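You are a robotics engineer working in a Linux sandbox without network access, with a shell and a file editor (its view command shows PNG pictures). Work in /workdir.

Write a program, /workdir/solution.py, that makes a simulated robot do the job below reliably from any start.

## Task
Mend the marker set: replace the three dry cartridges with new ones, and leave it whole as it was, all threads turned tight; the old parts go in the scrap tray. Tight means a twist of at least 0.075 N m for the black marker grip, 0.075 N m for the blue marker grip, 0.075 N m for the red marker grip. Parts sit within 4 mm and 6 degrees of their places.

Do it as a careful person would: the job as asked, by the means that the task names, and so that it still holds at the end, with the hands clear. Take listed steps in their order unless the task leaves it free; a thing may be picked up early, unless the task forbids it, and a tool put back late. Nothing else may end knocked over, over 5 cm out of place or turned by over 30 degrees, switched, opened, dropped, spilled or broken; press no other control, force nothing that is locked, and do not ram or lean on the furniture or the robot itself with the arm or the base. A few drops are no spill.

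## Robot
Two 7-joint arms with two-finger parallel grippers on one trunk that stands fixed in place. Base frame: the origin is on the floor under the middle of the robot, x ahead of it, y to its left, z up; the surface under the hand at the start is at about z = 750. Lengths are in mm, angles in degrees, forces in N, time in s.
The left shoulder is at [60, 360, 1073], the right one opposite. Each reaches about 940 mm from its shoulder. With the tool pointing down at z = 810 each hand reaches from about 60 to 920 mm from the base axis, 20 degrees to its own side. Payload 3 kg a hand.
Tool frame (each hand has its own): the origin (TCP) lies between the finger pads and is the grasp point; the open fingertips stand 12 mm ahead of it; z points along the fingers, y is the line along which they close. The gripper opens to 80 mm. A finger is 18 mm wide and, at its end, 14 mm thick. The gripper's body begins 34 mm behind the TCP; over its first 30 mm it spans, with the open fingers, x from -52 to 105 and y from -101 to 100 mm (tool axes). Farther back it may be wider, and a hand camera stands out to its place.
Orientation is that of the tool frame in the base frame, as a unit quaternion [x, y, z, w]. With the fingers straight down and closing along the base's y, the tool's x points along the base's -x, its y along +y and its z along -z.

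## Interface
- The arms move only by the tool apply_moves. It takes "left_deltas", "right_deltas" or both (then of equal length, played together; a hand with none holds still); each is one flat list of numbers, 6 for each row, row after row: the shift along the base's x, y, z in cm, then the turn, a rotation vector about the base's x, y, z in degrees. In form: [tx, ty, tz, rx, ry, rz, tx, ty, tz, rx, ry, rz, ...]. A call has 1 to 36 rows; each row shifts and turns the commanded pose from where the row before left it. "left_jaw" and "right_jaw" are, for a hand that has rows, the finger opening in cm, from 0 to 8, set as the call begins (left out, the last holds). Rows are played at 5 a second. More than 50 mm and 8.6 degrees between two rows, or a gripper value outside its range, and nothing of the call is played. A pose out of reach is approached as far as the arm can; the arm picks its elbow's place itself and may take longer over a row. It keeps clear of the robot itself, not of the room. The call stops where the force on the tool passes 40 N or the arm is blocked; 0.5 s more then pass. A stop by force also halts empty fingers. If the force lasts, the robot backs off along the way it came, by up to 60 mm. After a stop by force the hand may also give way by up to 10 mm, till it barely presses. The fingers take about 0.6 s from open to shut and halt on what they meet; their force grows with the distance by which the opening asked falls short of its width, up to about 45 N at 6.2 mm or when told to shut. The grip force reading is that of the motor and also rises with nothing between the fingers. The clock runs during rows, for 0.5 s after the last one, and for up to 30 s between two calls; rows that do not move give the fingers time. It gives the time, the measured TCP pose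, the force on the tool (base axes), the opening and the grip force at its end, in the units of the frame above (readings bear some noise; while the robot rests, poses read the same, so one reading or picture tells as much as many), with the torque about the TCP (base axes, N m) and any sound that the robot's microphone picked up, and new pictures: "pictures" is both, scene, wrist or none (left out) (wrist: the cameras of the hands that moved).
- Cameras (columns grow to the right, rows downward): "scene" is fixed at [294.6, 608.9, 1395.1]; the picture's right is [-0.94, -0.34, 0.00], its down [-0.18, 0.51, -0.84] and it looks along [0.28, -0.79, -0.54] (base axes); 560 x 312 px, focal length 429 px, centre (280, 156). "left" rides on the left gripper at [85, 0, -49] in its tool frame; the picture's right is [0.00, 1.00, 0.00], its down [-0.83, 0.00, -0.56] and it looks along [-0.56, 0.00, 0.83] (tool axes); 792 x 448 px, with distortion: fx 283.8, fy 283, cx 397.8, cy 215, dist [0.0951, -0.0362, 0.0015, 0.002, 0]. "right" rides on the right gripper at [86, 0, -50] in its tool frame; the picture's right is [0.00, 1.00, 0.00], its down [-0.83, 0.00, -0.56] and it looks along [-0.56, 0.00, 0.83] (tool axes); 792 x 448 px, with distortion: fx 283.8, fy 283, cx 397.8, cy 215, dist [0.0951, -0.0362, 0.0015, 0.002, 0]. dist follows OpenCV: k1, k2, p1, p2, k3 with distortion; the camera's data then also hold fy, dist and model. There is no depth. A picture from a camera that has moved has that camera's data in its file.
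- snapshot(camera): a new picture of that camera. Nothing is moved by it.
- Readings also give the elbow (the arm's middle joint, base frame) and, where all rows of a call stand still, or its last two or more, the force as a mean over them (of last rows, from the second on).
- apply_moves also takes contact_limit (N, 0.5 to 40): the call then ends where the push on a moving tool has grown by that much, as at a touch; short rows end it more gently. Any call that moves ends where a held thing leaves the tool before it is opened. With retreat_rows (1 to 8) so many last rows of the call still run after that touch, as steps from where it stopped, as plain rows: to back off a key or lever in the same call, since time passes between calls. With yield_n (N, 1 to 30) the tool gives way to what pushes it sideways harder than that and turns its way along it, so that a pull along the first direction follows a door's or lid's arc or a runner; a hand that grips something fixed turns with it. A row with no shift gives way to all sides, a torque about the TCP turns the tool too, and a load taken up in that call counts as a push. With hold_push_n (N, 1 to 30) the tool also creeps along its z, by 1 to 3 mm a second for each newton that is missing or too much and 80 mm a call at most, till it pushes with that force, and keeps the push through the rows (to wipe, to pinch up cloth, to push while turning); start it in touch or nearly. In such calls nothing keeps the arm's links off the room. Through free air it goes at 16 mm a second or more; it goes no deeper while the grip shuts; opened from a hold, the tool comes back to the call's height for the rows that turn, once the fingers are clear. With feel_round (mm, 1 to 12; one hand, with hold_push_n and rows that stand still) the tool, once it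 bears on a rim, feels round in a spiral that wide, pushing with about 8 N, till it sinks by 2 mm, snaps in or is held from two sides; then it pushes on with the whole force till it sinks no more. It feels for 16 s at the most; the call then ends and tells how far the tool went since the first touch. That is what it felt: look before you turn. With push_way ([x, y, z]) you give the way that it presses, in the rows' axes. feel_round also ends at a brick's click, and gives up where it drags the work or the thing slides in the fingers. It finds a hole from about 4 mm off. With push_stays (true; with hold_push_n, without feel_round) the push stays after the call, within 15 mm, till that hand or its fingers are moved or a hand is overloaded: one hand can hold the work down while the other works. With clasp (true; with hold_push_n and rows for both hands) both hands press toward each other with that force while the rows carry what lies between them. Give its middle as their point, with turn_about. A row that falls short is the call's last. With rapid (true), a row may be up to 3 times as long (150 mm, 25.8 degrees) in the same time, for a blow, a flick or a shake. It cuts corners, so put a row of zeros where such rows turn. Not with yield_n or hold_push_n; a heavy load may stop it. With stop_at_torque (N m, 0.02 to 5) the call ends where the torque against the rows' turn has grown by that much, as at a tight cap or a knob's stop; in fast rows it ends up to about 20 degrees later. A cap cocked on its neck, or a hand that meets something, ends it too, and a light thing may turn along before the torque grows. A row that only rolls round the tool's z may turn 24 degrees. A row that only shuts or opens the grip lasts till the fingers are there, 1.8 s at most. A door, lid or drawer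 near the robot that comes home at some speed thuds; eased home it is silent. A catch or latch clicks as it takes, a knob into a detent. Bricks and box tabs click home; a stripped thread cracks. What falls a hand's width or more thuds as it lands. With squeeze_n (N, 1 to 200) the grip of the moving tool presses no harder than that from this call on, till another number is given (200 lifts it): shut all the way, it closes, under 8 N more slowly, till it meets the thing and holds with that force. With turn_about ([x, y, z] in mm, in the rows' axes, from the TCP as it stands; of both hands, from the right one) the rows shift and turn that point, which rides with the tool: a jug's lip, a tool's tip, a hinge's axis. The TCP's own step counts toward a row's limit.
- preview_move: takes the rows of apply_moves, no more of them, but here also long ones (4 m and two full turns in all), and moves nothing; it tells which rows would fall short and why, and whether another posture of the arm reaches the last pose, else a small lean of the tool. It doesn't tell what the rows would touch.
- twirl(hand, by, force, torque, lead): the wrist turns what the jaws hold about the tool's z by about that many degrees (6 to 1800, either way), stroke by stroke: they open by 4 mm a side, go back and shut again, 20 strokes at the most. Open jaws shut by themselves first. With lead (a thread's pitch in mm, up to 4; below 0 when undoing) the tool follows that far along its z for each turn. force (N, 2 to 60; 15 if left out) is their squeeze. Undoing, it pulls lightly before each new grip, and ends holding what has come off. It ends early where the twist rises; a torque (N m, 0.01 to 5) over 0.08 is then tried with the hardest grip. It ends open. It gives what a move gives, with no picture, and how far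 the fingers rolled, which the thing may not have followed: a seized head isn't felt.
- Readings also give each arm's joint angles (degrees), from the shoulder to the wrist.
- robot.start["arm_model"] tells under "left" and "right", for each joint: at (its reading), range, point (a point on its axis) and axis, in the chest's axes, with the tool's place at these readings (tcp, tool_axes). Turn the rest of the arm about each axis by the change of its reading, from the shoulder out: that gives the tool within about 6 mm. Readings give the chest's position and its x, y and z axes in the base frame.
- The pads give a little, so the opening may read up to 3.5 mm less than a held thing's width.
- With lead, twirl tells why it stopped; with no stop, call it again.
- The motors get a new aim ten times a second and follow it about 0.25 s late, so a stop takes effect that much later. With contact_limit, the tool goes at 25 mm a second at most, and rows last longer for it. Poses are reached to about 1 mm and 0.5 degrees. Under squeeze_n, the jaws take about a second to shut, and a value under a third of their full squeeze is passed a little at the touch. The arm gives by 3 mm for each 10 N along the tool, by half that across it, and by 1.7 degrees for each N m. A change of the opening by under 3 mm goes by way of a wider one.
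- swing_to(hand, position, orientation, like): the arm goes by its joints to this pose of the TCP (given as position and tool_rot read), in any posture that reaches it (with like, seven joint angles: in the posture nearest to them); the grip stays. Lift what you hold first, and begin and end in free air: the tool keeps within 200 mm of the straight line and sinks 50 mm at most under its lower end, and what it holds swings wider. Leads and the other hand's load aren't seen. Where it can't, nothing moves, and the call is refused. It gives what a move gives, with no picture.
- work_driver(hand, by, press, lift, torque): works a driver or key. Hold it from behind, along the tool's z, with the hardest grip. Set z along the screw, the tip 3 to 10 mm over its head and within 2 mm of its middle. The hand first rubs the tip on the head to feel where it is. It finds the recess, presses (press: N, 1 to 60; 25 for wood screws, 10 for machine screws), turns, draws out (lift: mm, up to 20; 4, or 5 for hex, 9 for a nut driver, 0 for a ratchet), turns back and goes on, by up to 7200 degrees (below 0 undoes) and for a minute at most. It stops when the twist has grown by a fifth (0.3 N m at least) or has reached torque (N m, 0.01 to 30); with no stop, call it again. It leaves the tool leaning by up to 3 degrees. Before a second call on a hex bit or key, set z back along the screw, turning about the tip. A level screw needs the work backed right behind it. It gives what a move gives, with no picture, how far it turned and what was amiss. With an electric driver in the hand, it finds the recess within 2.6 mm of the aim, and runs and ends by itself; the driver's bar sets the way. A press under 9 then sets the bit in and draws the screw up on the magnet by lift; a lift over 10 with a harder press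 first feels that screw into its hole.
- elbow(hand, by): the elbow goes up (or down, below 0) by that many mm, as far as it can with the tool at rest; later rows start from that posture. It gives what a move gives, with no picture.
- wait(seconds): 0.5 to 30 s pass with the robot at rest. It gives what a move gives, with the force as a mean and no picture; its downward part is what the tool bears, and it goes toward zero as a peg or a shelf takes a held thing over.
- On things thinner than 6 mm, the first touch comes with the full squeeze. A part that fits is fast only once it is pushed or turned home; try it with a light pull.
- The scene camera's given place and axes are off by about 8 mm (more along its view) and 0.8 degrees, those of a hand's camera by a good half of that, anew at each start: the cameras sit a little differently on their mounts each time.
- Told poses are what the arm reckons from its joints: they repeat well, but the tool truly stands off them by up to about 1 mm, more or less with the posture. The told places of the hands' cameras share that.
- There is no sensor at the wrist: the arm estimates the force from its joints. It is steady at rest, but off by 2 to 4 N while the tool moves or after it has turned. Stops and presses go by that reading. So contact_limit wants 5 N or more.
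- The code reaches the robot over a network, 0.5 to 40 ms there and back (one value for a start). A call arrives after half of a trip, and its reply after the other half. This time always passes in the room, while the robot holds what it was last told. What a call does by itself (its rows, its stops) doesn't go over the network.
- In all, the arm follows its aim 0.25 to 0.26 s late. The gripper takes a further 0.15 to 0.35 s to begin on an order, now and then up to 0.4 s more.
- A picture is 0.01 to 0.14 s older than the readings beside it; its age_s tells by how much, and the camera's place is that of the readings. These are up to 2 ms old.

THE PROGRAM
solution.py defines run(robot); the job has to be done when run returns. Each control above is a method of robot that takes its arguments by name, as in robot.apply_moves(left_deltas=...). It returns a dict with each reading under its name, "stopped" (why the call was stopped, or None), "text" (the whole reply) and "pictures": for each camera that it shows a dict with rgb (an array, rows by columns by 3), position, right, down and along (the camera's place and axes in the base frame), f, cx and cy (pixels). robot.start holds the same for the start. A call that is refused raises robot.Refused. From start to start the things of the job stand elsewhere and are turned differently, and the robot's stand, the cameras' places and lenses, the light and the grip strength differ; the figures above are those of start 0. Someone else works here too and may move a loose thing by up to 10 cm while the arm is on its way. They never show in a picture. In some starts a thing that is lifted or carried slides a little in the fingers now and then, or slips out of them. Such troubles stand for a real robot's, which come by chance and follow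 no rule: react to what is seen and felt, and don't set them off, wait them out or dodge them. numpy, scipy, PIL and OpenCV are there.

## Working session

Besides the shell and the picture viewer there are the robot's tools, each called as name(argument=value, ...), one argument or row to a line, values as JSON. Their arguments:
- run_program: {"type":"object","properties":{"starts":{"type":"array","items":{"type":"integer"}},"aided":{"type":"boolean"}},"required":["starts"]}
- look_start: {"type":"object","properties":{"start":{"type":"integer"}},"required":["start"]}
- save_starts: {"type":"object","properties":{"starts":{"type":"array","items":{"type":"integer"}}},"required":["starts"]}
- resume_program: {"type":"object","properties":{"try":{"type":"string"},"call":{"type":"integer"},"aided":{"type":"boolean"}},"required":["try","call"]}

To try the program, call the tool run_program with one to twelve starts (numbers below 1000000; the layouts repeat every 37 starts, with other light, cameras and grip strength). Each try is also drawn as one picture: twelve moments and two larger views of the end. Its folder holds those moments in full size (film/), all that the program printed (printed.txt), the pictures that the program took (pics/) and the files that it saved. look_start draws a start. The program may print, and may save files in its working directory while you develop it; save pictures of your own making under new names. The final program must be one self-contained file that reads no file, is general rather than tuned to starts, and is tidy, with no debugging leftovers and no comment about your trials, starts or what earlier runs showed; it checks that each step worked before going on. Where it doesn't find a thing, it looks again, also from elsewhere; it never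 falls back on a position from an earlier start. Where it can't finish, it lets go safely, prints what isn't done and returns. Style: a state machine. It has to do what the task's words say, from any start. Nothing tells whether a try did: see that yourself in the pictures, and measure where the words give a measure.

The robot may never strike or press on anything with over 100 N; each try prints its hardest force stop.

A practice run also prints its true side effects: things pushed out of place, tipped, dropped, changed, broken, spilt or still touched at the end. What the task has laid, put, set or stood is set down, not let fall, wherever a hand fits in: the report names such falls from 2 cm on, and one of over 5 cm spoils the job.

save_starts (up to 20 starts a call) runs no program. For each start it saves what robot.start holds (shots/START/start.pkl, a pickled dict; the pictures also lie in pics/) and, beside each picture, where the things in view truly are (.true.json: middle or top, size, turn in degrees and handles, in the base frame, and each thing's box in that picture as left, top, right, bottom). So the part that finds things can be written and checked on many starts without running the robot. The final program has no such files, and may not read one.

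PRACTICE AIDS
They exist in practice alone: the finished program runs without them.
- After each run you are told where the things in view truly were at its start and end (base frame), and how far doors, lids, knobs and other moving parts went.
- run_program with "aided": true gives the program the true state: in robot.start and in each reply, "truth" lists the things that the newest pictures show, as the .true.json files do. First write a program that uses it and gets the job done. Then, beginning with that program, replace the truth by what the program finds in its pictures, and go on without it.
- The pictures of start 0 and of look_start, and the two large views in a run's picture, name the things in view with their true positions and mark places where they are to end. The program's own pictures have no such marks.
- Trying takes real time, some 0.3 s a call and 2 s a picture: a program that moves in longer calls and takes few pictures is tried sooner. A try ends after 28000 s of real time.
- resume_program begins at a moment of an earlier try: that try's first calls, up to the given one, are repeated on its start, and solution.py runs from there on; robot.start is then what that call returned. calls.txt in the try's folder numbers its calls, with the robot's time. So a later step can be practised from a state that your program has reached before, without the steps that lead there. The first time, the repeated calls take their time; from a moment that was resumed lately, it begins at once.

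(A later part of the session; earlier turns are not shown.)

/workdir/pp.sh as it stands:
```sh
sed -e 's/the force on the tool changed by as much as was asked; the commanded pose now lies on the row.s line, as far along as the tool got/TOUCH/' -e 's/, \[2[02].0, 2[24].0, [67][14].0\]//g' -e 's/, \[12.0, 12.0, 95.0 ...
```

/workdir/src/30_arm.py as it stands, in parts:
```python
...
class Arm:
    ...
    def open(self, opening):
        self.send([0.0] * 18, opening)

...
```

run_program(
  starts=[0],
  aided=true,
)

```text
start 0: the program ran to its end; ended at 813 s after 496 calls; force stops 0; side effects: none; picture: runs/011_start0/film.png
truly, at the start (base frame, mm): black marker barrel middle [579.0, 53.0, 792.0], turned -90.0 degrees; ink cartridge middle [692.0, 41.0, 802.0], turned -88.0 degrees; blue marker barrel middle [579.0, -5.0, 792.0], turned -90.0 degrees; ink cartridge middle [689.0, 127.0, 802.0], turned -88.0 degrees; red marker barrel middle [579.0, -63.0, 792.0], turned -90.0 degrees; ink cartridge middle [691.0, 84.0, 802.0], turned -88.0 degrees; black marker grip middle [579.0, 53.0, 854.0], turned -90.0 degrees; black marker cap middle [579.0, 53.0, 876.0], turned -90.0 degrees; blue marker grip middle [579.0, -5.0, 854.0], turned -90.0 degrees; blue marker cap middle [579.0, -5.0, 876.0], turned -90.0 degrees; red marker grip middle [579.0, -63.0, 854.0], turned -90.0 degrees; red marker cap middle [579.0, -63.0, 876.0], turned -90.0 degrees; scrap tray top [606.0, -204.0, 754.0], turned -68.0 degrees; scrap tray middle [606.0, -204.0, 761.0], turned -68.0 degrees; refill holder middle [575.0, -5.0, 767.0], turned -90.0 degrees; cartridge holder middle [705.0, 85.0, 765.0], turned -88.0 degrees
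truly, at the end (base frame, mm): black marker barrel middle [581.0, 53.0, 792.0], turned -98.0 degrees; blue marker barrel middle [579.0, -5.0, 792.0], turned -97.0 degrees; red marker barrel middle [577.0, -63.0, 792.0], turned -97.0 degrees; black marker grip middle [581.0, 53.0, 854.0], turned 78.0 degrees; black marker cap middle [581.0, 53.0, 877.0], turned 78.0 degrees; blue marker grip middle [579.0, -5.0, 854.0], turned 86.0 degrees; blue marker cap middle [579.0, -5.0, 876.0], turned 86.0 degrees; red marker grip middle [577.0, -63.0, 854.0], turned -114.0 degrees; red marker cap middle [577.0, -63.0, 876.0], turned -114.0 degrees; dry cartridge middle [599.0, -209.0, 760.0], turned 22.0 degrees; dry cartridge middle [580.0, -222.0, 760.0], turned -152.0 degrees; dry cartridge middle [628.0, -198.0, 760.0], turned 23.0 degrees; scrap tray top [606.0, -204.0, 754.0], turned -68.0 degrees
] tilt 0 expected 0
   see blue new cartridge barrel off [ 0.5  0.2 -2.4] tilt 0 yaw -108.0 z [759.0, 854.0]
FETCH black #220 t=376.8
   see black new cartridge block off [ 1.   0.  -0.5] tilt 0 yaw -88.0 z [755.0, 850.0]
INSERT black #228 t=387.4
   held black new cartridge off(tool) [0.7 0.2 0.1] tilt 0 expected 0
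   see black new cartridge barrel off [ 0.6  0.  -2.5] tilt 0 yaw -87.0 z [759.0, 854.0]
PICK red #238 t=399.8
   see red grip table off [ 0.   0.  -0.5] tilt 0 yaw -116.0 z [750.0, 811.0]
FIT red #245 t=410.0
   held red grip off(tool) [ 0.6  0.4 -0.4] tilt 0 expected 0
  #250 t=416.6 red:g/fit/feel stopped in row 10 (left hand): TOUCH  p=[579.5, -63.2, 865.7] w=21.4
  #252 t=418.8 red:g/fit/feel stopped in row 4 (left hand): TOUCH  p=[579.4, -63.1, 865.5] w=21.4
TIGHTEN red #254 t=421.0
   see red grip barrel off [0. 0. 0.] tilt 0 yaw -107.0 z [827.0, 888.0]
  #261 t=435.3 red:g/tighten/take/feel stopped in row 6 (right hand): TOUCH  p=[579.4, -63.3, 874.0] w=33.3
red grip: twist 0.06 N m
red grip: twist -0.07 N m
red grip: twist 0.06 N m
red grip: twist 0.05 N m
red grip: twist 0.14 N m
   see red grip barrel off [-2.   0.   0.1] tilt 0 yaw -114.0 z [823.0, 884.0]
PICK blue #360 t=585.6
   see blue grip table off [ 0.   0.  -0.5] tilt 0 yaw -137.0 z [750.0, 811.0]
FIT blue #366 t=598.7
   held blue grip off(tool) [-0.1  0.3 -0. ] tilt 1 expected 0
  #371 t=608.3 blue:g/fit/feel stopped in row 10 (right hand): TOUCH  p=[578.9, -4.8, 865.3] w=21.1
  #373 t=610.3 blue:g/fit/feel stopped in row 4 (right hand): TOUCH  p=[579.0, -5.1, 865.4] w=21.1
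TIGHTEN blue #375 t=612.5
   see blue grip barrel off [0. 0. 0.] tilt 0 yaw 94.0 z [827.0, 888.0]
blue grip: twist 0.08 N m
blue grip: twist 0.17 N m
   see blue grip barrel off [0.  0.  0.1] tilt 0 yaw 85.0 z [823.0, 884.0]
PICK black #426 t=696.7
   see black grip table off [ 0.   0.  -0.5] tilt 0 yaw 35.0 z [750.0, 811.0]
FIT black #432 t=705.3
   held black grip off(tool) [-0.5 -0.2 -0.7] tilt 1 expected 0
  #437 t=712.8 black:g/fit/feel stopped in row 10 (right hand): TOUCH  p=[578.9, 53.2, 864.8] w=21.4
  #439 t=714.9 black:g/fit/feel stopped in row 3 (right hand): TOUCH  p=[579.3, 53.2, 864.8] w=21.4
TIGHTEN black #441 t=717.3
   see black grip barrel off [1. 0. 0.] tilt 0 yaw 85.0 z [827.0, 888.0]
black grip: twist 0.12 N m
black grip: twist 0.20 N m
   see black grip barrel off [2.  0.  0.1] tilt 0 yaw 78.0 z [823.0, 884.0]
INSPECT black #494 t=807.5
calls 496 robot time 813.3 real 1299 cpu 18
```

```bash
cd /workdir && cat runs/011_start0/printed.txt | cut -c1-200 | head -70; ls -la runs/011_start0; cat > lg.py <<'EOF'
import pickle,glob,sys,cv2,numpy as np
def load(run):
    d=glob.glob(f'/workdir/runs/{run}*')[0]
    return pickle.load(open(d+'/log.pkl','rb'))
def pic(o,h):
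    p=dict(o['pictures'][h]); p['rgb']=cv2.imdecode(p['rgb'],1); return p
def hand(k): return 'left' if 'left_deltas' in k else 'right'
if __name__=='__main__':
    L=load(sys.argv[1]); a,b=int(sys.argv[2]),int(sys.argv[3]); h='right'
    for name,k,o,tag,n in L[a:b+1]:
        if name=='preview_move': continue
        if name=='apply_moves': h=hand(k)
        r=np.array(k.get(h+'_deltas',[0]*6)).reshape(-1,6)
        opt={x.replace(h+'_',''):v for x,v in k.items() if 'deltas' not in x}
        print(n,tag.replace('g/',''),f"t={o['t']}",h[0],len(r),(r.sum(0)*[10,10,10,1,1,1]).round(1).tolist(),opt,o[h+'_position'],'F',o[h+'_wrist_force'],'M',o[h+'_moment'],'w',o[h+'_grip_width'],o[h+'_grip_force'],'j7',o[h+'_joint angles'][6],'STOP' if o['stopped'] else '')
EOF
python3 lg.py 011 258 335 | cut -c1-220
```

```text
SURVEY  #0 t=0
UNSCREW red #28 t=39.7
   see red grip barrel off [0.  0.  0.1] tilt 0 yaw -90.0 z [823.0, 884.0]
PARK red #53 t=96.2
   held red grip off(tool) [-0.5 -0.5 -0.3] tilt 1 expected 0
  #58 t=106.2 red:g/park/feel stopped in row 5 (right hand): TOUCH  p=[518.5, -108.7, 787.7] w=21.4
  #60 t=108.1 red:g/park/feel stopped in row 4 (right hand): TOUCH  p=[518.7, -109.5, 787.7] w=21.4
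   see red grip table off [0.3 0.5 0.3] tilt 0 yaw -116.0 z [750.0, 811.0]
UNSCREW blue #63 t=111.2
   see blue grip barrel off [0.  0.  0.1] tilt 0 yaw -90.0 z [823.0, 884.0]
PARK blue #85 t=157.3
   held blue grip off(tool) [-0.8 -0.1  1. ] tilt 0 expected 0
  #90 t=167.4 blue:g/park/feel stopped in row 5 (right hand): TOUCH  p=[515.3, 26.7, 789.3] w=21.4
  #92 t=169.4 blue:g/park/feel stopped in row 4 (right hand): TOUCH  p=[515.3, 26.9, 789.3] w=21.4
   see blue grip table off [ 0.7  0.1 -1.3] tilt 0 yaw -137.0 z [750.0, 811.0]
UNSCREW black #95 t=172.8
   see black grip barrel off [0.  0.  0.1] tilt 0 yaw -90.0 z [823.0, 884.0]
PARK black #120 t=229.5
   held black grip off(tool) [-0.5  0.6  0.7] tilt 0 expected 0
  #125 t=235.3 black:g/park/feel stopped in row 5 (left hand): TOUCH  p=[519.0, 98.5, 789.6] w=21.1
  #127 t=237.2 black:g/park/feel stopped in row 4 (left hand): TOUCH  p=[518.8, 99.2, 789.5] w=21.1
   see black grip table off [ 0.2 -0.2 -1.5] tilt 0 yaw 35.0 z [750.0, 811.0]
PULL red #130 t=240.5
   see red dry cartridge barrel off [ 1.   0.  -0.9] tilt 0 yaw -87.0 z [759.0, 854.0]
SCRAP red #138 t=257.1
   held red dry cartridge off(tool) [-1.1 -0.3 -0.3] tilt 76 expected 76
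   see red dry cartridge tray off [ 28.7   9.8 -13.8] tilt 90 yaw 23.0 z [752.0, 768.0]
PULL blue #148 t=270.8
   see blue dry cartridge barrel off [ 0.   0.  -0.9] tilt 0 yaw -86.0 z [759.0, 854.0]
SCRAP blue #156 t=285.2
   held blue dry cartridge off(tool) [-0.2 -0.   0.6] tilt 72 expected 72
   see blue dry cartridge tray off [-19.1 -12.5 -15.6] tilt 90 yaw -152.0 z [752.0, 768.0]
PULL black #166 t=297.5
   see black dry cartridge barrel off [ 0.   0.  -0.9] tilt 0 yaw -86.0 z [759.0, 854.0]
SCRAP black #174 t=313.3
   held black dry cartridge off(tool) [-0.  -0.3  0.4] tilt 72 expected 72
   see black dry cartridge tray off [  0.4   0.8 -16.1] tilt 90 yaw 22.0 z [754.0, 766.0]
FETCH red #184 t=328.3
   see red new cartridge block off [ 0.   0.  -0.5] tilt 0 yaw -88.0 z [755.0, 850.0]
INSERT red #192 t=339.8
   held red new cartridge off(tool) [-0.   0.5 -0.7] tilt 1 expected 0
   see red new cartridge barrel off [-0.3  0.5 -2.3] tilt 0 yaw -28.0 z [759.0, 854.0]
FETCH blue #202 t=352.8
   see blue new cartridge block off [ 0.   0.  -0.5] tilt 0 yaw -88.0 z [755.0, 850.0]
INSERT blue #210 t=364.2
   held blue new cartridge off(tool) [-0.3  0.6  0.3] tilt 0 expected 0
   see blue new cartridge barrel off [ 0.5  0.2 -2.4] tilt 0 yaw -108.0 z [759.0, 854.0]
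FETCH black #220 t=376.8
   see black new cartridge block off [ 1.   0.  -0.5] tilt 0 yaw -88.0 z [755.0, 850.0]
INSERT black #228 t=387.4
   held black new cartridge off(tool) [0.7 0.2 0.1] tilt 0 expected 0
   see black new cartridge barrel off [ 0.6  0.  -2.5] tilt 0 yaw -87.0 z [759.0, 854.0]
PICK red #238 t=399.8
   see red grip table off [ 0.   0.  -0.5] tilt 0 yaw -116.0 z [750.0, 811.0]
FIT red #245 t=410.0
   held red grip off(tool) [ 0.6  0.4 -0.4] tilt 0 expected 0
  #250 t=416.6 red:g/fit/feel stopped in row 10 (left hand): TOUCH  p=[579.5, -63.2, 865.7] w=21.4
  #252 t=418.8 red:g/fit/feel stopped in row 4 (left hand): TOUCH  p=[579.4, -63.1, 865.5] w=21.4
TIGHTEN red #254 t=421.0
   see red grip barrel off [0. 0. 0.] tilt 0 yaw -107.0 z [827.0, 888.0]
  #261 t=435.3 red:g/tighten/take/feel stopped in row 6 (right hand): TOUCH  p=[579.4, -63.3, 874.0] w=33.3
red grip: twist 0.06 N m
red grip: twist -0.07 N m
red grip: twist 0.06 N m
red grip: twist 0.05 N m
red grip: twist 0.14 N m
   see red grip barrel off [-2.   0.   0.1] tilt 0 yaw -114.0 z [823.0, 884.0]
PICK blue #360 t=585.6
   see blue grip table off [ 0.   0.  -0.5] tilt 0 yaw -137.0 z [750.0, 811.0]
FIT blue #366 t=598.7
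total 27228
drwxr-xr-x  4 agent agent     4096 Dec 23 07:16 .
drwxr-xr-x 11 agent agent     4096 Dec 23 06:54 ..
-rw-r--r--  1 agent agent    11022 Jan  1  1970 calls.txt
drwxr-xr-x  2 agent agent     4096 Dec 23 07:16 film
-rw-r--r--  1 agent agent  1300280 Jan  1  1970 film.png
-rw-r--r--  1 agent agent 26494222 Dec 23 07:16 log.pkl
drwxr-xr-x  2 agent agent     4096 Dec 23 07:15 pics
-rw-r--r--  1 agent agent     5277 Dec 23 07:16 printed.txt
-rw-r--r--  1 agent agent    44137 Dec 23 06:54 solution.py
258 red:tighten/take/travel/move t=431.2 r 26 [199.4, 356.0, -175.1, -0.4, -0.0, 184.7] {} [579.5, -63.8, 923.7] F [-10.5, 5.3, 2.4] M [-0.37, -0.83, 0.48] w 33.3 0.1 j7 -136.3 
259 red:tighten/take/find t=431.9 r 1 [0.0, 0.0, 0.0, 0.0, 0.0, 0.0] {'pictures': 'wrist'} [579.5, -63.9, 923.9] F [-10.9, 5.4, 2.6] M [-0.36, -0.94, 0.44] w 33.3 0.0 j7 -136.3 
260 red:tighten/take/move t=432.7 r 1 [-0.5, 0.9, -7.9, 0.0, -0.2, 0.4] {} [578.6, -62.0, 916.5] F [-11.1, 4.4, 2.1] M [-0.14, -0.92, 0.61] w 33.3 0.1 j7 -136.0 
261 red:tighten/take/feel t=435.3 r 6 [0.4, -1.0, -50.5, -0.1, 0.3, -0.3] {'contact_limit': 5} [579.4, -63.3, 874.0] F [-0.1, 1.0, 3.0] M [-0.2, -0.08, -0.14] w 33.3 0.0 j7 -133.7 STOP
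262 red:tighten/take/feel t=436.0 r 1 [-0.1, 0.1, 3.0, -0.0, -0.0, 0.0] {} [579.2, -63.6, 876.9] F [-0.5, 1.5, 2.7] M [-0.23, 0.07, -0.16] w 33.3 0.1 j7 -133.8 
263 red:tighten/take/feel t=437.7 r 6 [-0.3, 0.2, -11.0, 0.0, -0.2, -0.2] {'contact_limit': 5} [578.7, -63.4, 866.4] F [1.6, 0.2, -1.6] M [-0.16, 0.1, 0.1] w 33.3 0.0 j7 -133.2 
264 red:tighten/take t=440.0 r 4 [0.0, 0.0, 0.0, 0.0, 0.0, 0.0] {'squeeze_n': 26.0, 'jaw': 0.0} [578.8, -63.6, 866.5] F [2.3, -0.5, -2.3] M [-0.08, 0.2, 0.06] w 21.1 26.7 j7 -132.6 
265 red:tighten/stroke t=443.5 r 15 [0.0, 0.0, -1.2, 0.0, 0.0, -220.0] {} [579.1, -63.6, 865.3] F [13.0, -6.2, -2.9] M [0.28, 0.96, -0.48] w 21.1 25.8 j7 66.7 
266 red:tighten/stroke t=444.9 r 3 [0.0, 0.0, 0.0, 0.0, 0.0, 0.0] {'jaw': 3.3} [579.1, -63.6, 865.4] F [12.5, -6.6, -3.6] M [0.31, 0.89, -0.47] w 33.0 0.0 j7 66.6 
267 red:tighten/stroke t=448.4 r 15 [-0.1, 0.6, -0.7, -0.2, 0.1, 220.0] {} [578.5, -64.3, 864.7] F [-0.3, -1.7, 0.4] M [0.11, -0.13, -0.15] w 33.0 0.1 j7 -133.2 
268 red:tighten/stroke t=450.9 r 4 [0.0, 0.0, 0.0, 0.0, 0.0, 0.0] {'squeeze_n': 26.0, 'jaw': 0.0} [578.5, -63.9, 864.5] F [0.2, -1.6, 0.5] M [0.0, -0.06, -0.14] w 21.4 26.3 j7 -132.8 
269 red:tighten/stroke t=454.4 r 15 [0.0, 0.0, -1.2, 0.0, 0.0, -220.0] {} [579.0, -63.6, 863.6] F [15.0, -5.5, -4.2] M [0.39, 0.9, -0.53] w 21.4 26.2 j7 67.0 
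270 red:tighten/stroke t=455.7 r 3 [0.0, 0.0, 0.0, 0.0, 0.0, 0.0] {'jaw': 3.3} [578.7, -63.8, 863.3] F [14.2, -6.9, -3.7] M [0.47, 1.03, -0.53] w 33.3 0.2 j7 67.3 
271 red:tighten/stroke t=459.2 r 15 [0.3, 0.8, 0.2, 0.3, -0.2, 220.2] {} [578.3, -62.5, 863.9] F [-1.1, 1.1, -0.7] M [-0.16, -0.07, -0.19] w 33.3 0.1 j7 -132.6 
272 red:tighten/stroke t=461.5 r 4 [0.0, 0.0, 0.0, 0.0, 0.0, 0.0] {'squeeze_n': 26.0, 'jaw': 0.0} [578.2, -62.1, 863.8] F [-0.9, 0.1, -0.1] M [0.03, -0.16, -0.06] w 21.1 26.8 j7 -132.5 
273 red:tighten/stroke t=465.0 r 15 [0.0, 0.0, -1.2, 0.0, 0.0, -220.0] {} [579.1, -62.8, 862.4] F [11.7, -8.3, -2.0] M [0.45, 0.84, -0.48] w 21.1 26.5 j7 67.3 
274 red:tighten/stroke t=466.6 r 3 [0.0, 0.0, 0.0, 0.0, 0.0, 0.0] {'jaw': 3.3} [578.8, -62.4, 862.0] F [11.9, -6.5, -5.1] M [0.45, 0.82, -0.54] w 33.0 0.0 j7 66.9 
275 red:tighten/stroke t=470.1 r 15 [0.2, -0.6, 0.3, -0.1, 0.0, 220.1] {} [578.3, -61.8, 862.1] F [-0.3, -0.6, -0.7] M [-0.12, -0.03, 0.0] w 33.0 0.0 j7 -132.5 
276 red:tighten/stroke t=472.4 r 4 [0.0, 0.0, 0.0, 0.0, 0.0, 0.0] {'squeeze_n': 26.0, 'jaw': 0.0} [578.4, -62.1, 862.0] F [-0.1, -0.7, -1.1] M [-0.11, 0.02, -0.07] w 21.1 26.1 j7 -132.5 
277 red:tighten/stroke t=475.9 r 15 [0.0, 0.0, -0.4, 0.0, 0.0, -220.0] {} [578.9, -62.7, 861.5] F [13.4, -6.8, -3.3] M [0.21, 0.97, -0.49] w 21.1 23.7 j7 66.8 
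278 red:tighten t=476.9 r 1 [0, 0, 0, 0, 0, 0] {'seconds': 0.5} [578.8, -62.7, 861.6] F [13.4, -6.4, -3.0] M [0.23, 0.95, -0.37] w 21.1 23.3 j7 66.6 
279 red:tighten t=477.9 r 1 [0, 0, 0, 0, 0, 0] {'seconds': 0.5} [578.8, -62.7, 861.6] F [13.4, -6.3, -3.1] M [0.24, 0.96, -0.37] w 21.1 23.7 j7 66.6 
280 red:tighten t=478.9 r 1 [0, 0, 0, 0, 0, 0] {'seconds': 0.5} [578.8, -62.7, 861.6] F [13.6, -6.3, -3.0] M [0.24, 0.96, -0.39] w 21.1 23.6 j7 66.6 
281 red:tighten t=479.9 r 1 [0, 0, 0, 0, 0, 0] {'seconds': 0.5} [578.8, -62.7, 861.5] F [13.3, -6.1, -3.1] M [0.23, 0.94, -0.39] w 21.1 23.9 j7 66.6 
282 red:tighten t=480.9 r 1 [0, 0, 0, 0, 0, 0] {'seconds': 0.5} [578.8, -62.7, 861.5] F [13.4, -6.3, -3.0] M [0.25, 0.94, -0.37] w 21.1 23.5 j7 66.6 
283 red:tighten t=481.9 r 1 [0, 0, 0, 0, 0, 0] {'seconds': 0.5} [578.8, -62.7, 861.5] F [13.4, -6.1, -3.0] M [0.22, 0.93, -0.34] w 21.1 24.2 j7 66.6 
284 red:tighten t=483.4 r 3 [0.0, 0.0, 0.0, 0.0, 0.0, 0.0] {'jaw': 3.3} [578.8, -62.7, 861.5] F [13.5, -5.9, -3.1] M [0.27, 0.96, -0.42] w 33.0 0.0 j7 66.6 
285 red:tighten t=484.4 r 1 [0, 0, 0, 0, 0, 0] {'seconds': 0.5} [578.8, -62.7, 861.6] F [13.6, -6.2, -3.1] M [0.31, 0.95, -0.43] w 33.0 0.0 j7 66.6 
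286 red:tighten t=485.4 r 1 [0, 0, 0, 0, 0, 0] {'seconds': 0.5} [578.8, -62.7, 861.6] F [14.0, -6.1, -3.4] M [0.28, 1.02, -0.42] w 33.0 0.1 j7 66.6 
287 red:tighten t=486.4 r 1 [0, 0, 0, 0, 0, 0] {'seconds': 0.5} [578.8, -62.7, 861.5] F [13.9, -6.4, -3.2] M [0.33, 1.03, -0.43] w 33.0 0.0 j7 66.6 
288 red:tighten t=487.4 r 1 [0, 0, 0, 0, 0, 0] {'seconds': 0.5} [578.8, -62.7, 861.5] F [13.9, -6.5, -3.1] M [0.37, 1.04, -0.43] w 33.0 0.0 j7 66.6 
289 red:tighten t=488.4 r 1 [0, 0, 0, 0, 0, 0] {'seconds': 0.5} [578.8, -62.7, 861.5] F [13.8, -6.3, -2.9] M [0.39, 1.05, -0.41] w 33.0 0.1 j7 66.6 
290 red:tighten t=489.4 r 1 [0, 0, 0, 0, 0, 0] {'seconds': 0.5} [578.8, -62.7, 861.6] F [14.1, -6.3, -3.0] M [0.39, 1.07, -0.44] w 33.0 0.0 j7 66.6 
291 red:tighten/stroke t=490.6 r 3 [0.0, 0.0, 0.0, 0.0, 0.0, 0.0] {'jaw': 3.3} [578.8, -62.7, 861.6] F [13.9, -6.2, -2.9] M [0.36, 1.07, -0.43] w 33.0 0.0 j7 66.6 
292 red:tighten/stroke t=494.1 r 15 [0.2, -0.3, 0.3, -0.1, 0.1, 220.2] {} [578.5, -62.4, 861.4] F [-0.1, -1.9, -1.0] M [0.2, -0.13, -0.11] w 33.0 0.0 j7 -132.8 
293 red:tighten/stroke t=496.4 r 4 [0.0, 0.0, 0.0, 0.0, 0.0, 0.0] {'squeeze_n': 26.0, 'jaw': 0.0} [578.5, -62.6, 862.0] F [-0.6, -1.7, -1.6] M [0.2, -0.11, 0.03] w 21.4 25.6 j7 -132.9 
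294 red:tighten/stroke t=499.9 r 15 [0.0, 0.0, 0.0, 0.0, 0.0, -220.0] {} [578.7, -62.5, 861.5] F [14.9, -9.0, -3.2] M [0.34, 1.07, -0.43] w 21.1 24.4 j7 66.9 
295 red:tighten t=500.9 r 1 [0, 0, 0, 0, 0, 0] {'seconds': 0.5} [578.7, -62.5, 861.5] F [14.8, -8.0, -3.2] M [0.42, 1.06, -0.52] w 21.1 24.6 j7 66.6 
296 red:tighten t=501.9 r 1 [0, 0, 0, 0, 0, 0] {'seconds': 0.5} [578.7, -62.5, 861.5] F [15.0, -7.8, -3.4] M [0.42, 1.08, -0.53] w 21.1 23.8 j7 66.6 
297 red:tighten t=502.9 r 1 [0, 0, 0, 0, 0, 0] {'seconds': 0.5} [578.7, -62.5, 861.5] F [14.9, -7.8, -3.3] M [0.41, 1.07, -0.53] w 21.1 23.9 j7 66.6 
298 red:tighten t=503.9 r 1 [0, 0, 0, 0, 0, 0] {'seconds': 0.5} [578.7, -62.6, 861.5] F [15.1, -7.9, -3.3] M [0.44, 1.1, -0.54] w 21.1 24.4 j7 66.6 
299 red:tighten t=504.9 r 1 [0, 0, 0, 0, 0, 0] {'seconds': 0.5} [578.7, -62.6, 861.5] F [14.9, -7.9, -3.3] M [0.41, 1.08, -0.53] w 21.1 24.1 j7 66.6 
300 red:tighten t=505.9 r 1 [0, 0, 0, 0, 0, 0] {'seconds': 0.5} [578.7, -62.5, 861.5] F [15.1, -7.8, -3.3] M [0.39, 1.12, -0.51] w 21.1 24.5 j7 66.6 
301 red:tighten t=507.4 r 3 [0.0, 0.0, 0.0, 0.0, 0.0, 0.0] {'jaw': 3.3} [578.7, -62.5, 861.5] F [14.8, -7.0, -3.7] M [0.42, 1.14, -0.51] w 33.0 0.1 j7 66.6 
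302 red:tighten t=508.4 r 1 [0, 0, 0, 0, 0, 0] {'seconds': 0.5} [578.7, -62.5, 861.5] F [14.9, -6.8, -3.5] M [0.37, 1.14, -0.47] w 33.0 0.1 j7 66.6 
303 red:tighten t=509.4 r 1 [0, 0, 0, 0, 0, 0] {'seconds': 0.5} [578.7, -62.5, 861.5] F [14.9, -6.8, -3.7] M [0.38, 1.11, -0.44] w 33.0 0.0 j7 66.6 
304 red:tighten t=510.4 r 1 [0, 0, 0, 0, 0, 0] {'seconds': 0.5} [578.7, -62.6, 861.5] F [14.9, -6.7, -3.6] M [0.36, 1.08, -0.45] w 33.0 0.0 j7 66.6 
305 red:tighten t=511.4 r 1 [0, 0, 0, 0, 0, 0] {'seconds': 0.5} [578.7, -62.5, 861.5] F [15.0, -6.6, -3.5] M [0.34, 1.07, -0.46] w 33.0 0.0 j7 66.6 
306 red:tighten t=512.4 r 1 [0, 0, 0, 0, 0, 0] {'seconds': 0.5} [578.7, -62.5, 861.5] F [14.8, -6.8, -3.7] M [0.39, 1.04, -0.46] w 33.0 0.1 j7 66.6 
307 red:tighten t=513.4 r 1 [0, 0, 0, 0, 0, 0] {'seconds': 0.5} [578.7, -62.5, 861.5] F [14.7, -6.7, -3.5] M [0.43, 1.03, -0.44] w 33.0 0.1 j7 66.6 
308 red:tighten/stroke t=514.5 r 3 [0.0, 0.0, 0.0, 0.0, 0.0, 0.0] {'jaw': 3.3} [578.7, -62.5, 861.5] F [15.1, -6.7, -3.7] M [0.4, 1.08, -0.45] w 33.0 0.1 j7 66.6 
309 red:tighten/stroke t=518.1 r 15 [0.3, -0.5, 0.4, 0.1, -0.0, 219.8] {} [578.4, -62.2, 861.9] F [0.9, -1.0, 0.2] M [0.11, 0.18, 0.02] w 33.0 0.2 j7 -132.7 
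310 red:tighten/stroke t=520.4 r 4 [0.0, 0.0, 0.0, 0.0, 0.0, 0.0] {'squeeze_n': 35.0, 'jaw': 0.0} [578.4, -62.3, 861.8] F [1.0, -1.4, 0.0] M [0.12, 0.13, 0.02] w 21.4 31.6 j7 -132.5 
311 red:tighten/stroke t=524.0 r 15 [0.0, 0.0, 0.0, 0.0, 0.0, -220.0] {} [578.5, -62.8, 861.6] F [11.1, -9.0, -4.8] M [0.4, 0.91, -0.35] w 21.1 30.2 j7 67.1 
312 red:tighten t=525.0 r 1 [0, 0, 0, 0, 0, 0] {'seconds': 0.5} [578.3, -62.2, 861.7] F [10.7, -9.1, -4.3] M [0.43, 0.85, -0.41] w 21.1 29.2 j7 67.2 
313 red:tighten t=526.0 r 1 [0, 0, 0, 0, 0, 0] {'seconds': 0.5} [578.3, -62.2, 861.7] F [10.9, -9.0, -4.3] M [0.47, 0.9, -0.4] w 21.1 29.3 j7 67.2 
314 red:tighten t=527.0 r 1 [0, 0, 0, 0, 0, 0] {'seconds': 0.5} [578.3, -62.2, 861.7] F [10.8, -8.6, -4.3] M [0.43, 0.88, -0.39] w 21.1 29.2 j7 67.2 
315 red:tighten t=528.0 r 1 [0, 0, 0, 0, 0, 0] {'seconds': 0.5} [578.3, -62.2, 861.7] F [11.0, -9.0, -4.4] M [0.5, 0.91, -0.39] w 21.1 29.4 j7 67.2 
316 red:tighten t=529.0 r 1 [0, 0, 0, 0, 0, 0] {'seconds': 0.5} [578.3, -62.2, 861.7] F [10.5, -8.6, -4.5] M [0.44, 0.87, -0.39] w 21.1 29.6 j7 67.2 
317 red:tighten t=530.0 r 1 [0, 0, 0, 0, 0, 0] {'seconds': 0.5} [578.3, -62.2, 861.7] F [10.7, -8.4, -4.4] M [0.43, 0.87, -0.4] w 21.1 29.8 j7 67.2 
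318 red:tighten t=531.5 r 3 [0.0, 0.0, 0.0, 0.0, 0.0, 0.0] {'jaw': 3.3} [578.3, -62.2, 861.7] F [10.8, -6.6, -4.3] M [0.46, 0.96, -0.43] w 33.0 0.0 j7 67.1 
319 red:tighten t=532.5 r 1 [0, 0, 0, 0, 0, 0] {'seconds': 0.5} [578.3, -62.2, 861.7] F [10.6, -6.5, -4.5] M [0.45, 0.92, -0.42] w 33.0 0.1 j7 67.1 
320 red:tighten t=533.5 r 1 [0, 0, 0, 0, 0, 0] {'seconds': 0.5} [578.3, -62.2, 861.7] F [10.7, -6.7, -4.6] M [0.47, 0.96, -0.44] w 33.0 0.0 j7 67.1 
321 red:tighten t=534.5 r 1 [0, 0, 0, 0, 0, 0] {'seconds': 0.5} [578.3, -62.2, 861.7] F [10.9, -6.7, -4.8] M [0.46, 0.91, -0.43] w 33.0 0.2 j7 67.1 
322 red:tighten t=535.5 r 1 [0, 0, 0, 0, 0, 0] {'seconds': 0.5} [578.3, -62.2, 861.7] F [10.6, -6.4, -4.5] M [0.39, 0.84, -0.46] w 33.0 0.0 j7 67.1 
323 red:tighten t=536.5 r 1 [0, 0, 0, 0, 0, 0] {'seconds': 0.5} [578.3, -62.2, 861.7] F [10.7, -6.6, -4.8] M [0.45, 0.85, -0.48] w 33.0 0.0 j7 67.1 
324 red:tighten t=537.5 r 1 [0, 0, 0, 0, 0, 0] {'seconds': 0.5} [578.3, -62.2, 861.7] F [10.5, -6.8, -4.4] M [0.45, 0.82, -0.52] w 33.0 0.1 j7 67.1 
325 red:tighten/stroke t=538.7 r 3 [0.0, 0.0, 0.0, 0.0, 0.0, 0.0] {'jaw': 3.3} [578.3, -62.2, 861.7] F [10.6, -6.9, -4.5] M [0.46, 0.82, -0.55] w 33.0 0.1 j7 67.1 
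326 red:tighten/stroke t=542.2 r 15 [0.7, -0.8, 0.2, -0.0, -0.0, 220.2] {} [578.7, -63.5, 861.7] F [0.2, -1.5, -0.1] M [-0.01, -0.02, 0.19] w 33.0 0.0 j7 -132.7 
327 red:tighten/stroke t=543.9 r 4 [0.0, 0.0, 0.0, 0.0, 0.0, 0.0] {'squeeze_n': 45.0, 'jaw': 0.0} [579.0, -63.8, 861.7] F [0.7, -0.6, 0.0] M [-0.19, -0.03, 0.17] w 21.1 44.5 j7 -132.5 
328 red:tighten/stroke t=547.4 r 15 [0.0, 0.0, 0.0, 0.0, 0.0, -220.0] {} [579.1, -64.1, 861.5] F [12.9, -6.7, -3.4] M [0.19, 0.97, -0.32] w 20.7 44.8 j7 66.1 
329 red:tighten t=548.4 r 1 [0, 0, 0, 0, 0, 0] {'seconds': 0.5} [579.0, -64.0, 861.5] F [12.9, -7.1, -3.2] M [0.23, 1.02, -0.4] w 20.7 44.9 j7 66.0 
330 red:tighten t=549.4 r 1 [0, 0, 0, 0, 0, 0] {'seconds': 0.5} [579.0, -64.0, 861.5] F [12.9, -7.2, -3.0] M [0.28, 1.02, -0.37] w 20.7 44.9 j7 66.0 
331 red:tighten t=550.4 r 1 [0, 0, 0, 0, 0, 0] {'seconds': 0.5} [579.0, -64.0, 861.5] F [12.9, -7.3, -3.3] M [0.29, 1.04, -0.37] w 20.7 45.3 j7 66.0 
332 red:tighten t=551.4 r 1 [0, 0, 0, 0, 0, 0] {'seconds': 0.5} [579.0, -64.0, 861.5] F [12.7, -7.2, -3.1] M [0.28, 1.0, -0.37] w 20.7 44.7 j7 66.0 
333 red:tighten t=552.4 r 1 [0, 0, 0, 0, 0, 0] {'seconds': 0.5} [579.0, -64.0, 861.5] F [12.5, -7.2, -3.1] M [0.27, 0.98, -0.35] w 20.7 44.7 j7 66.0 
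334 red:tighten t=553.4 r 1 [0, 0, 0, 0, 0, 0] {'seconds': 0.5} [579.0, -64.0, 861.5] F [12.5, -7.2, -3.0] M [0.26, 0.99, -0.36] w 20.7 45.5 j7 66.0 
335 red:tighten t=554.7 r 3 [0.0, 0.0, 0.0, 0.0, 0.0, 0.0] {'jaw': 3.3} [579.0, -64.0, 861.5] F [12.7, -7.1, -2.9] M [0.36, 1.12, -0.44] w 33.0 0.2 j7 66.4 
```

View /workdir/runs/011_start0/film.png

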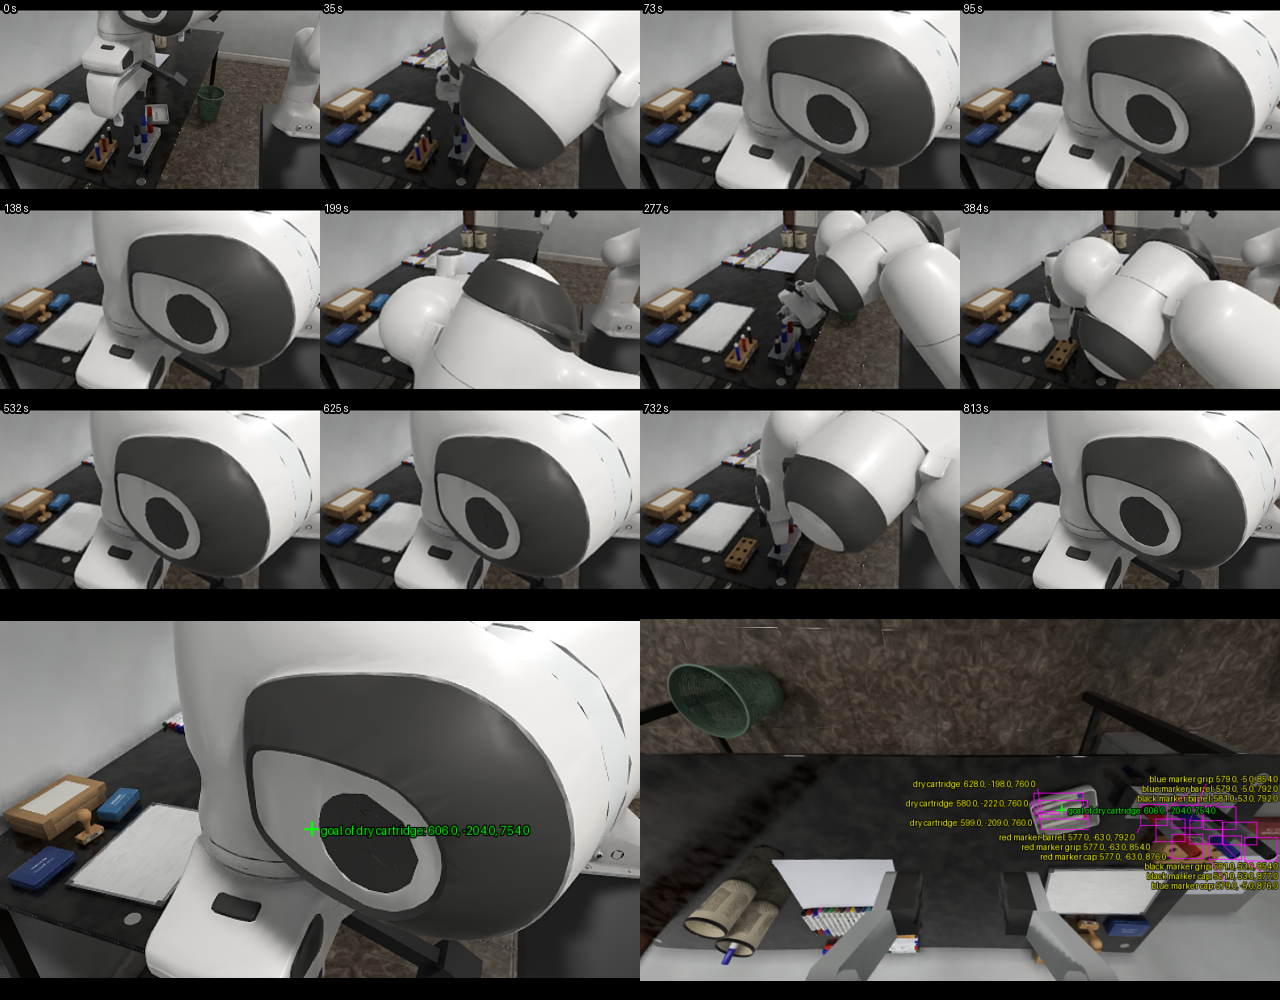

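```bash
cd /workdir && cat runs/009_start0/solution.py; bash pp.sh 009 | cut -c1-200; grep -n -i -A3 "twirl" runs/007_start0/solution.py;  bash pp.sh 007 | tail -12 | cut -c1-500
```

```text
exec(open('/workdir/base.py').read())
def run(robot):
    b=B(robot); b.watch=['red marker b','red marker g']
    def mz(n=4):
        v=[]
        for i in range(n):
            o=robot.wait(seconds=0.5); v.append(o['right_moment'][2])
        return np.array(v)
    b.rel('right',jaw=30,tag='open')
    b.rel('right',(0,0,0.7),tag='up')
    o=b.take(robot.twirl(hand='right',by=1080,force=15,torque=0.12,lead=2),'twirl')
    print(o['text'].split('\n')[-6:])
    b.rel('right',pictures='wrist')
    for sq in [3,5,8,12,16,22,30,45]:
        print('SQUEEZE',sq)
        b.go('right',[579.3,-63.3,862],rz(20)*DOWN,tag='back',jaw=30)
        b.rel('right',jaw=0,squeeze_n=sq,tag='grip',hold=4)
        b.rel('right',(0,0,0),(0,0,-40),n=10,hold=1,pictures='wrist',tag='turn')
        a=mz()
        b.rel('right',jaw=30,tag='open',pictures='wrist')
        c=mz()
        print('   MZ',a,c,round(a.mean()-c.mean(),3))
1 open t=164.3 r [579.1, -63.2, 864.7] e[-0.2, -0.2, 0] F[0.6, 1, 3.2] M[0.04, 0.09, 0.09] w 29.9/0.3 j7 32.4
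2 up t=165 r [579, -63.2, 865.8] e[-0.2, -0.2, 0] F[1, 0.8, 3.1] M[0.03, 0.11, -0.01] w 29.9/0.2 j7 32.4
3 twirl t=227.1 STOP[the twist at the wrist rose to the torque asked for] r [578.6, -63.5, 862.3] e[25.3, 0.6, -0.1] F[-1.9, 0.2, 2.9] M[0.17, -0.13, 0.13] w 34.3/0.2 j7 6.1
   TEXT ['fingers rolled: 748', 'strokes: 7']
['right_elbow: [246, -262.1, 1322]', 'chest position: [-0, -0.1, 1073.2]', 'chest axes: [[1, 0, 0], [0, 1, 0], [0, 0, 1]]', 'fingers rolled: 748', 'strokes: 7', 'stopped: the twist at the wrist rose t
4 rel t=227.8 r [578.6, -63.5, 862.3] e[25.3, 0.6, -0.1] F[-1.8, 0.5, 2.8] M[0.17, -0.11, 0.13] w 34.3/0 j7 6.1
   T [('red barrel', [579, -63, 792], -94, 0, [755, 829]), ('red grip', [579, -63, 854], 105, 0, [823, 884])]
SQUEEZE 3
5 back t=229.1 r [579.3, -63.4, 862.2] e[20, -0.2, -0.2] F[-1.6, 0.5, 2.8] M[0.07, -0.17, 0.13] w 30.3/0.1 j7 11.1
6 grip t=231.6 r [579.3, -63.4, 862.2] e[20, -0.2, -0.2] F[-1.5, 0.4, 3.2] M[0.06, -0.13, 0.15] w 22.1/4.8 j7 11.1
7 turn t=234.3 r [579.5, -63.3, 862.3] e[-19.7, -0.4, -0.1] F[3.1, -1.1, 3] M[0.29, 0.25, 0.06] w 22.1/4.9 j7 47.6
   T [('red barrel', [579, -63, 792], -95, 0, [755, 829]), ('red grip', [579, -63, 854], 103, 0, [823, 884])]
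8 open t=239.4 r [579.5, -63.3, 862.3] e[-20.1, -0.3, 0.1] F[3.2, -0.6, 2.3] M[0.29, 0.29, -0.02] w 29.9/0.2 j7 48
   T [('red barrel', [579, -63, 792], -95, 0, [755, 829]), ('red grip', [579, -63, 854], 103, 0, [823, 884])]
   MZ [0.05 0.04 0.04 0.04] [-0.01 -0.02 -0.04 -0.06] 0.075
SQUEEZE 5
9 back t=245.2 r [579.5, -63.4, 862.3] e[20.4, 0.2, 0] F[-1.1, 2.2, 1.3] M[0.04, -0.17, 0.06] w 29.9/0 j7 10.7
10 grip t=248.3 r [579.5, -63.5, 862.2] e[20.3, 0.2, 0] F[-1.4, 2.5, 1] M[-0.03, -0.12, 0.05] w 21.8/8.3 j7 10.8
11 turn t=251 r [579.7, -63.5, 862.3] e[-19.8, 0.2, 0.1] F[2.1, 1.2, 0.4] M[-0.08, 0.07, -0.05] w 22.1/4.9 j7 47.4
   T [('red barrel', [579, -63, 792], -96, 0, [755, 829]), ('red grip', [579, -63, 854], 103, 0, [823, 884])]
12 open t=256.1 r [579.7, -63.5, 862.3] e[-19.7, 0.2, 0.1] F[2.2, 1.6, -0.1] M[-0.09, 0.15, -0.12] w 29.9/0.1 j7 47.4
   T [('red barrel', [579, -63, 792], -95, 0, [755, 829]), ('red grip', [579, -63, 854], 103, 0, [823, 884])]
   MZ [-0.05 -0.06 -0.05 -0.05] [-0.14 -0.13 -0.13 -0.13] 0.08
SQUEEZE 8
13 back t=261.7 r [579.3, -63.3, 861.9] e[20, 0.1, -0.1] F[-0.7, 1.8, 1.2] M[-0.05, -0.05, -0.01] w 29.9/0 j7 11.4
14 grip t=264 r [579, -63.5, 861.8] e[20, 0.1, -0.1] F[-0.5, 2, 1.2] M[-0.06, -0.01, 0.04] w 21.8/7.4 j7 11.4
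15 turn t=266.7 r [579.2, -63.4, 861.9] e[-20.1, 0.1, -0] F[3.1, 0.4, 3.3] M[0.04, 0.3, 0.01] w 21.8/9.1 j7 48.1
   T [('red barrel', [579, -63, 792], -96, 0, [755, 829]), ('red grip', [579, -63, 854], 102, 0, [823, 884])]
16 open t=271.8 r [579.2, -63.4, 861.9] e[-20.1, 0.1, -0] F[3.6, 0.2, 3.2] M[0.03, 0.31, -0.02] w 29.9/0 j7 48
   T [('red barrel', [579, -63, 792], -95, 0, [755, 829]), ('red grip', [579, -63, 854], 103, 0, [823, 884])]
   MZ [0.03 0.01 0.01 0.01] [-0.02  0.02  0.   -0.01] 0.018
SQUEEZE 12
17 back t=277.6 r [579.3, -63.7, 862] e[20.1, -0.1, -0.2] F[-0.4, 3.2, 2.7] M[-0.21, -0.19, -0.08] w 29.9/0.1 j7 11.6
18 grip t=280.1 r [579.2, -63.6, 862.1] e[20.1, -0.1, -0.2] F[-0.3, 2.6, 2.3] M[-0.13, -0.05, 0] w 21.8/12.1 j7 11.6
19 turn t=282.8 r [579.3, -63.4, 862.1] e[-19.8, -0, -0.1] F[2.1, 0.3, 2.3] M[0.09, 0.19, 0.07] w 21.8/12.7 j7 48.1
   T [('red barrel', [579, -63, 792], -96, 0, [755, 829]), ('red grip', [579, -63, 854], 102, 0, [823, 884])]
20 open t=287.9 r [579.2, -63.4, 862.1] e[-19.8, -0, -0.1] F[1.2, 0.5, 2.4] M[0.13, 0.16, 0.01] w 29.6/0 j7 48.1
   T [('red barrel', [579, -63, 792], -96, 0, [755, 829]), ('red grip', [579, -63, 854], 103, 0, [823, 884])]
   MZ [0.09 0.12 0.12 0.1 ] [-0.02 -0.02 -0.03 -0.04] 0.135
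SQUEEZE 16
21 back t=293.5 r [579.3, -63.3, 861.8] e[20.1, -0.1, -0.2] F[-2.5, 1.1, 1.6] M[0.06, -0.21, 0.07] w 29.6/0 j7 11.8
22 grip t=295.8 r [579.2, -63.3, 861.9] e[19.7, -0.1, -0.1] F[-2.2, 1.3, 1.1] M[0.07, -0.21, 0.13] w 21.8/13.2 j7 12.2
23 turn t=298.5 r [579.4, -63.4, 861.9] e[-20, -0.1, -0.1] F[2, -0.7, 1.4] M[0.21, 0.21, 0] w 21.8/14.8 j7 48.6
   T [('red barrel', [579, -63, 792], -96, 0, [755, 829]), ('red grip', [579, -63, 854], 102, 0, [823, 884])]
24 open t=304.7 r [579.4, -63.4, 861.9] e[-20, -0.1, -0.1] F[1.6, -0.7, 1.5] M[0.19, 0.18, -0.07] w 29.6/0.1 j7 48.5
   T [('red barrel', [579, -63, 792], -96, 0, [755, 829]), ('red grip', [579, -63, 854], 102, 0, [823, 884])]
   MZ [ 0.01  0.02 -0.01  0.  ] [-0.08 -0.1  -0.12 -0.11] 0.108
SQUEEZE 22
25 back t=310.5 r [578.7, -63.4, 861.9] e[19.9, -0, 0.2] F[0.3, 0.4, 2.3] M[0.18, 0.15, 0.15] w 29.6/0.2 j7 10.9
26 grip t=312.6 r [579, -63.5, 862] e[19.9, -0, 0.2] F[0.9, 0.8, 1.9] M[0.17, 0.14, 0.16] w 21.4/21 j7 10.8
27 turn t=315.3 r [579.1, -63.4, 862.1] e[-19.8, -0.1, 0.2] F[3.7, 1.6, 1.6] M[0.04, 0.37, -0.02] w 21.4/21.6 j7 47.5
   T [('red barrel', [579, -63, 792], -97, 0, [755, 829]), ('red grip', [579, -63, 854], 102, 0, [823, 884])]
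28 open t=320.9 r [579.2, -63.5, 862.1] e[-20, -0.1, 0.2] F[4.2, 0.9, 1.7] M[0, 0.32, -0.18] w 34.3/0.1 j7 47.8
   T [('red barrel', [579, -63, 792], -96, 0, [755, 829]), ('red grip', [579, -63, 854], 102, 0, [823, 884])]
   MZ [ 0.   -0.02 -0.02 -0.02] [-0.15 -0.18 -0.18 -0.18] 0.157
SQUEEZE 30
29 back t=326.7 r [579.2, -63.5, 862] e[19.9, -0.1, -0.1] F[-1.4, 1.5, 3.2] M[0.1, -0.12, 0.07] w 30.3/0.1 j7 11.4
30 grip t=328.8 r [579.2, -63.5, 862] e[20.1, 0.3, -0.2] F[-1.1, 1.9, 3.3] M[-0.01, -0.05, 0] w 21.1/26.7 j7 11.3
31 turn t=331.5 r [579.3, -63.4, 862.1] e[-19.7, 0.4, 0.1] F[3.5, -0.1, 1.8] M[0.17, 0.26, 0.03] w 21.4/27 j7 47.4
   T [('red barrel', [579, -63, 792], -97, 0, [755, 829]), ('red grip', [579, -63, 854], 101, 0, [823, 884])]
32 open t=336.7 r [579.3, -63.4, 862.1] e[-20.4, 0.4, 0.1] F[3.1, 0.7, 1.8] M[0.09, 0.26, -0.14] w 30.3/0.1 j7 48.1
   T [('red barrel', [579, -63, 792], -96, 0, [755, 829]), ('red grip', [579, -63, 854], 102, 0, [823, 884])]
   MZ [0.02 0.03 0.01 0.  ] [-0.15 -0.2  -0.15 -0.18] 0.185
SQUEEZE 45
33 back t=342.4 r [579.3, -63.3, 861.7] e[20.3, -0.2, -0] F[-0.3, 2, 3.5] M[0.02, 0, -0.01] w 30.3/0 j7 11.2
34 grip t=344.3 r [579.2, -63.4, 861.7] e[20.3, -0.2, -0.2] F[-0.2, 1.9, 3.6] M[0.09, -0.08, 0.15] w 20.7/44.8 j7 11.2
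35 turn t=347 r [579.3, -63.4, 861.8] e[-19, -0.2, -0.1] F[2.3, 1.6, 1.6] M[-0.09, 0.18, 0.3] w 21.1/45.1 j7 47.5
   T [('red barrel', [579, -63, 792], -98, 0, [755, 829]), ('red grip', [579, -63, 854], 100, 0, [823, 884])]
36 open t=352.2 r [579.3, -63.4, 861.8] e[-19.8, -0.2, -0.1] F[2.8, 1.5, 1.3] M[-0.17, 0.2, -0.12] w 30.3/0 j7 48.2
   T [('red barrel', [579, -63, 792], -96, 0, [755, 829]), ('red grip', [579, -63, 854], 102, 0, [823, 884])]
   MZ [0.32 0.32 0.31 0.32] [-0.09 -0.11 -0.07 -0.07] 0.402
   T [('red barrel', [579, -63, 792], -90, 0, [755, 829]), ('red grip', [504, -63, 780], 109, 0, [750, 811]), ('dry cartridge', [580, -63, 806], -3, 0, [759, 854])]
39 go t=148.9 r [579.9, -62.9, 905.2] e[0.3, -0.2, -0] F[1.2, 2.3, -0.2] M[-0.09, 0.1, -0.11] w 36/0.1 j7 31.3
40 go t=150.2 r [504.3, -62.8, 904.6] e[-0.2, -0, -0.1] F[-0.4, 2, 0.1] M[0.17, -0.06, 0.05] w 36/0.1 j7 35.7
41 go t=151.9 r [504.3, -62.9, 800] e[0.3, -0.2, -0] F[0.8, 0.6, -0.9] M[0.04, 0.14, 0.18] w 36/0.1 j7 37.4
42 go t=153 r [504.6, -63.1, 787.8] e[-0.2, 0, 0.5] F[0.5, 0.5, -0.3] M[-0.14, -0.09, 0.07] w 36/0 j7 37.4
43 rel t=154.5 r [504.5, -63.2, 787.7] e[-0.2, 0.5, 0.2] F[0.2, 0.6, -0.7] M[-0.09, 0.08, -0.17] w 21.1/26.6 j7 37.2
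   T [('red barrel', [579, -63, 792], -90, 0, [755, 829]), ('red grip', [504, -63, 781], 109, 0, [750, 811]), ('dry cartridge', [580, -63, 806], -3, 0, [759, 854])]
44 go t=156.3 r [505.1, -62.6, 905] e[-0.2, -0.1, 0] F[-1.1, 0.6, 1.3] M[-0.19, -0.24, -0.28] w 21.1/26.5 j7 35.7
45 go t=158 r [578.8, -63.6, 905.3] e[0.2, -0.2, -0] F[-1.7, -1, -2] M[-0.03, -0.19, -0.16] w 21.1/26.7 j7 31.5
   T [('red barrel', [579, -63, 792], -90, 0, [755, 829]), ('red grip', [578, -63, 898], 110, 1, [868, 929]), ('dry cartridge', [580, -63, 806], -3, 0, [759, 854])]
46 go t=163.2 STOP[stopped in row 23 (right hand): TOUCH] r [579.2, -63.2, 865] e[0.2, -0.2, -0] F[1.1, 0.7, 4] M[0.04, 0.11, 0.19] w 21.1/26.7 j7 31.9
   T [('red barrel', [579, -63, 792], -90, 0, [755, 829]), ('red grip', [578, -63, 858], 110, 0, [827, 888]), ('dry cartridge', [578, -63, 807], -4, 0, [759, 854])]
```

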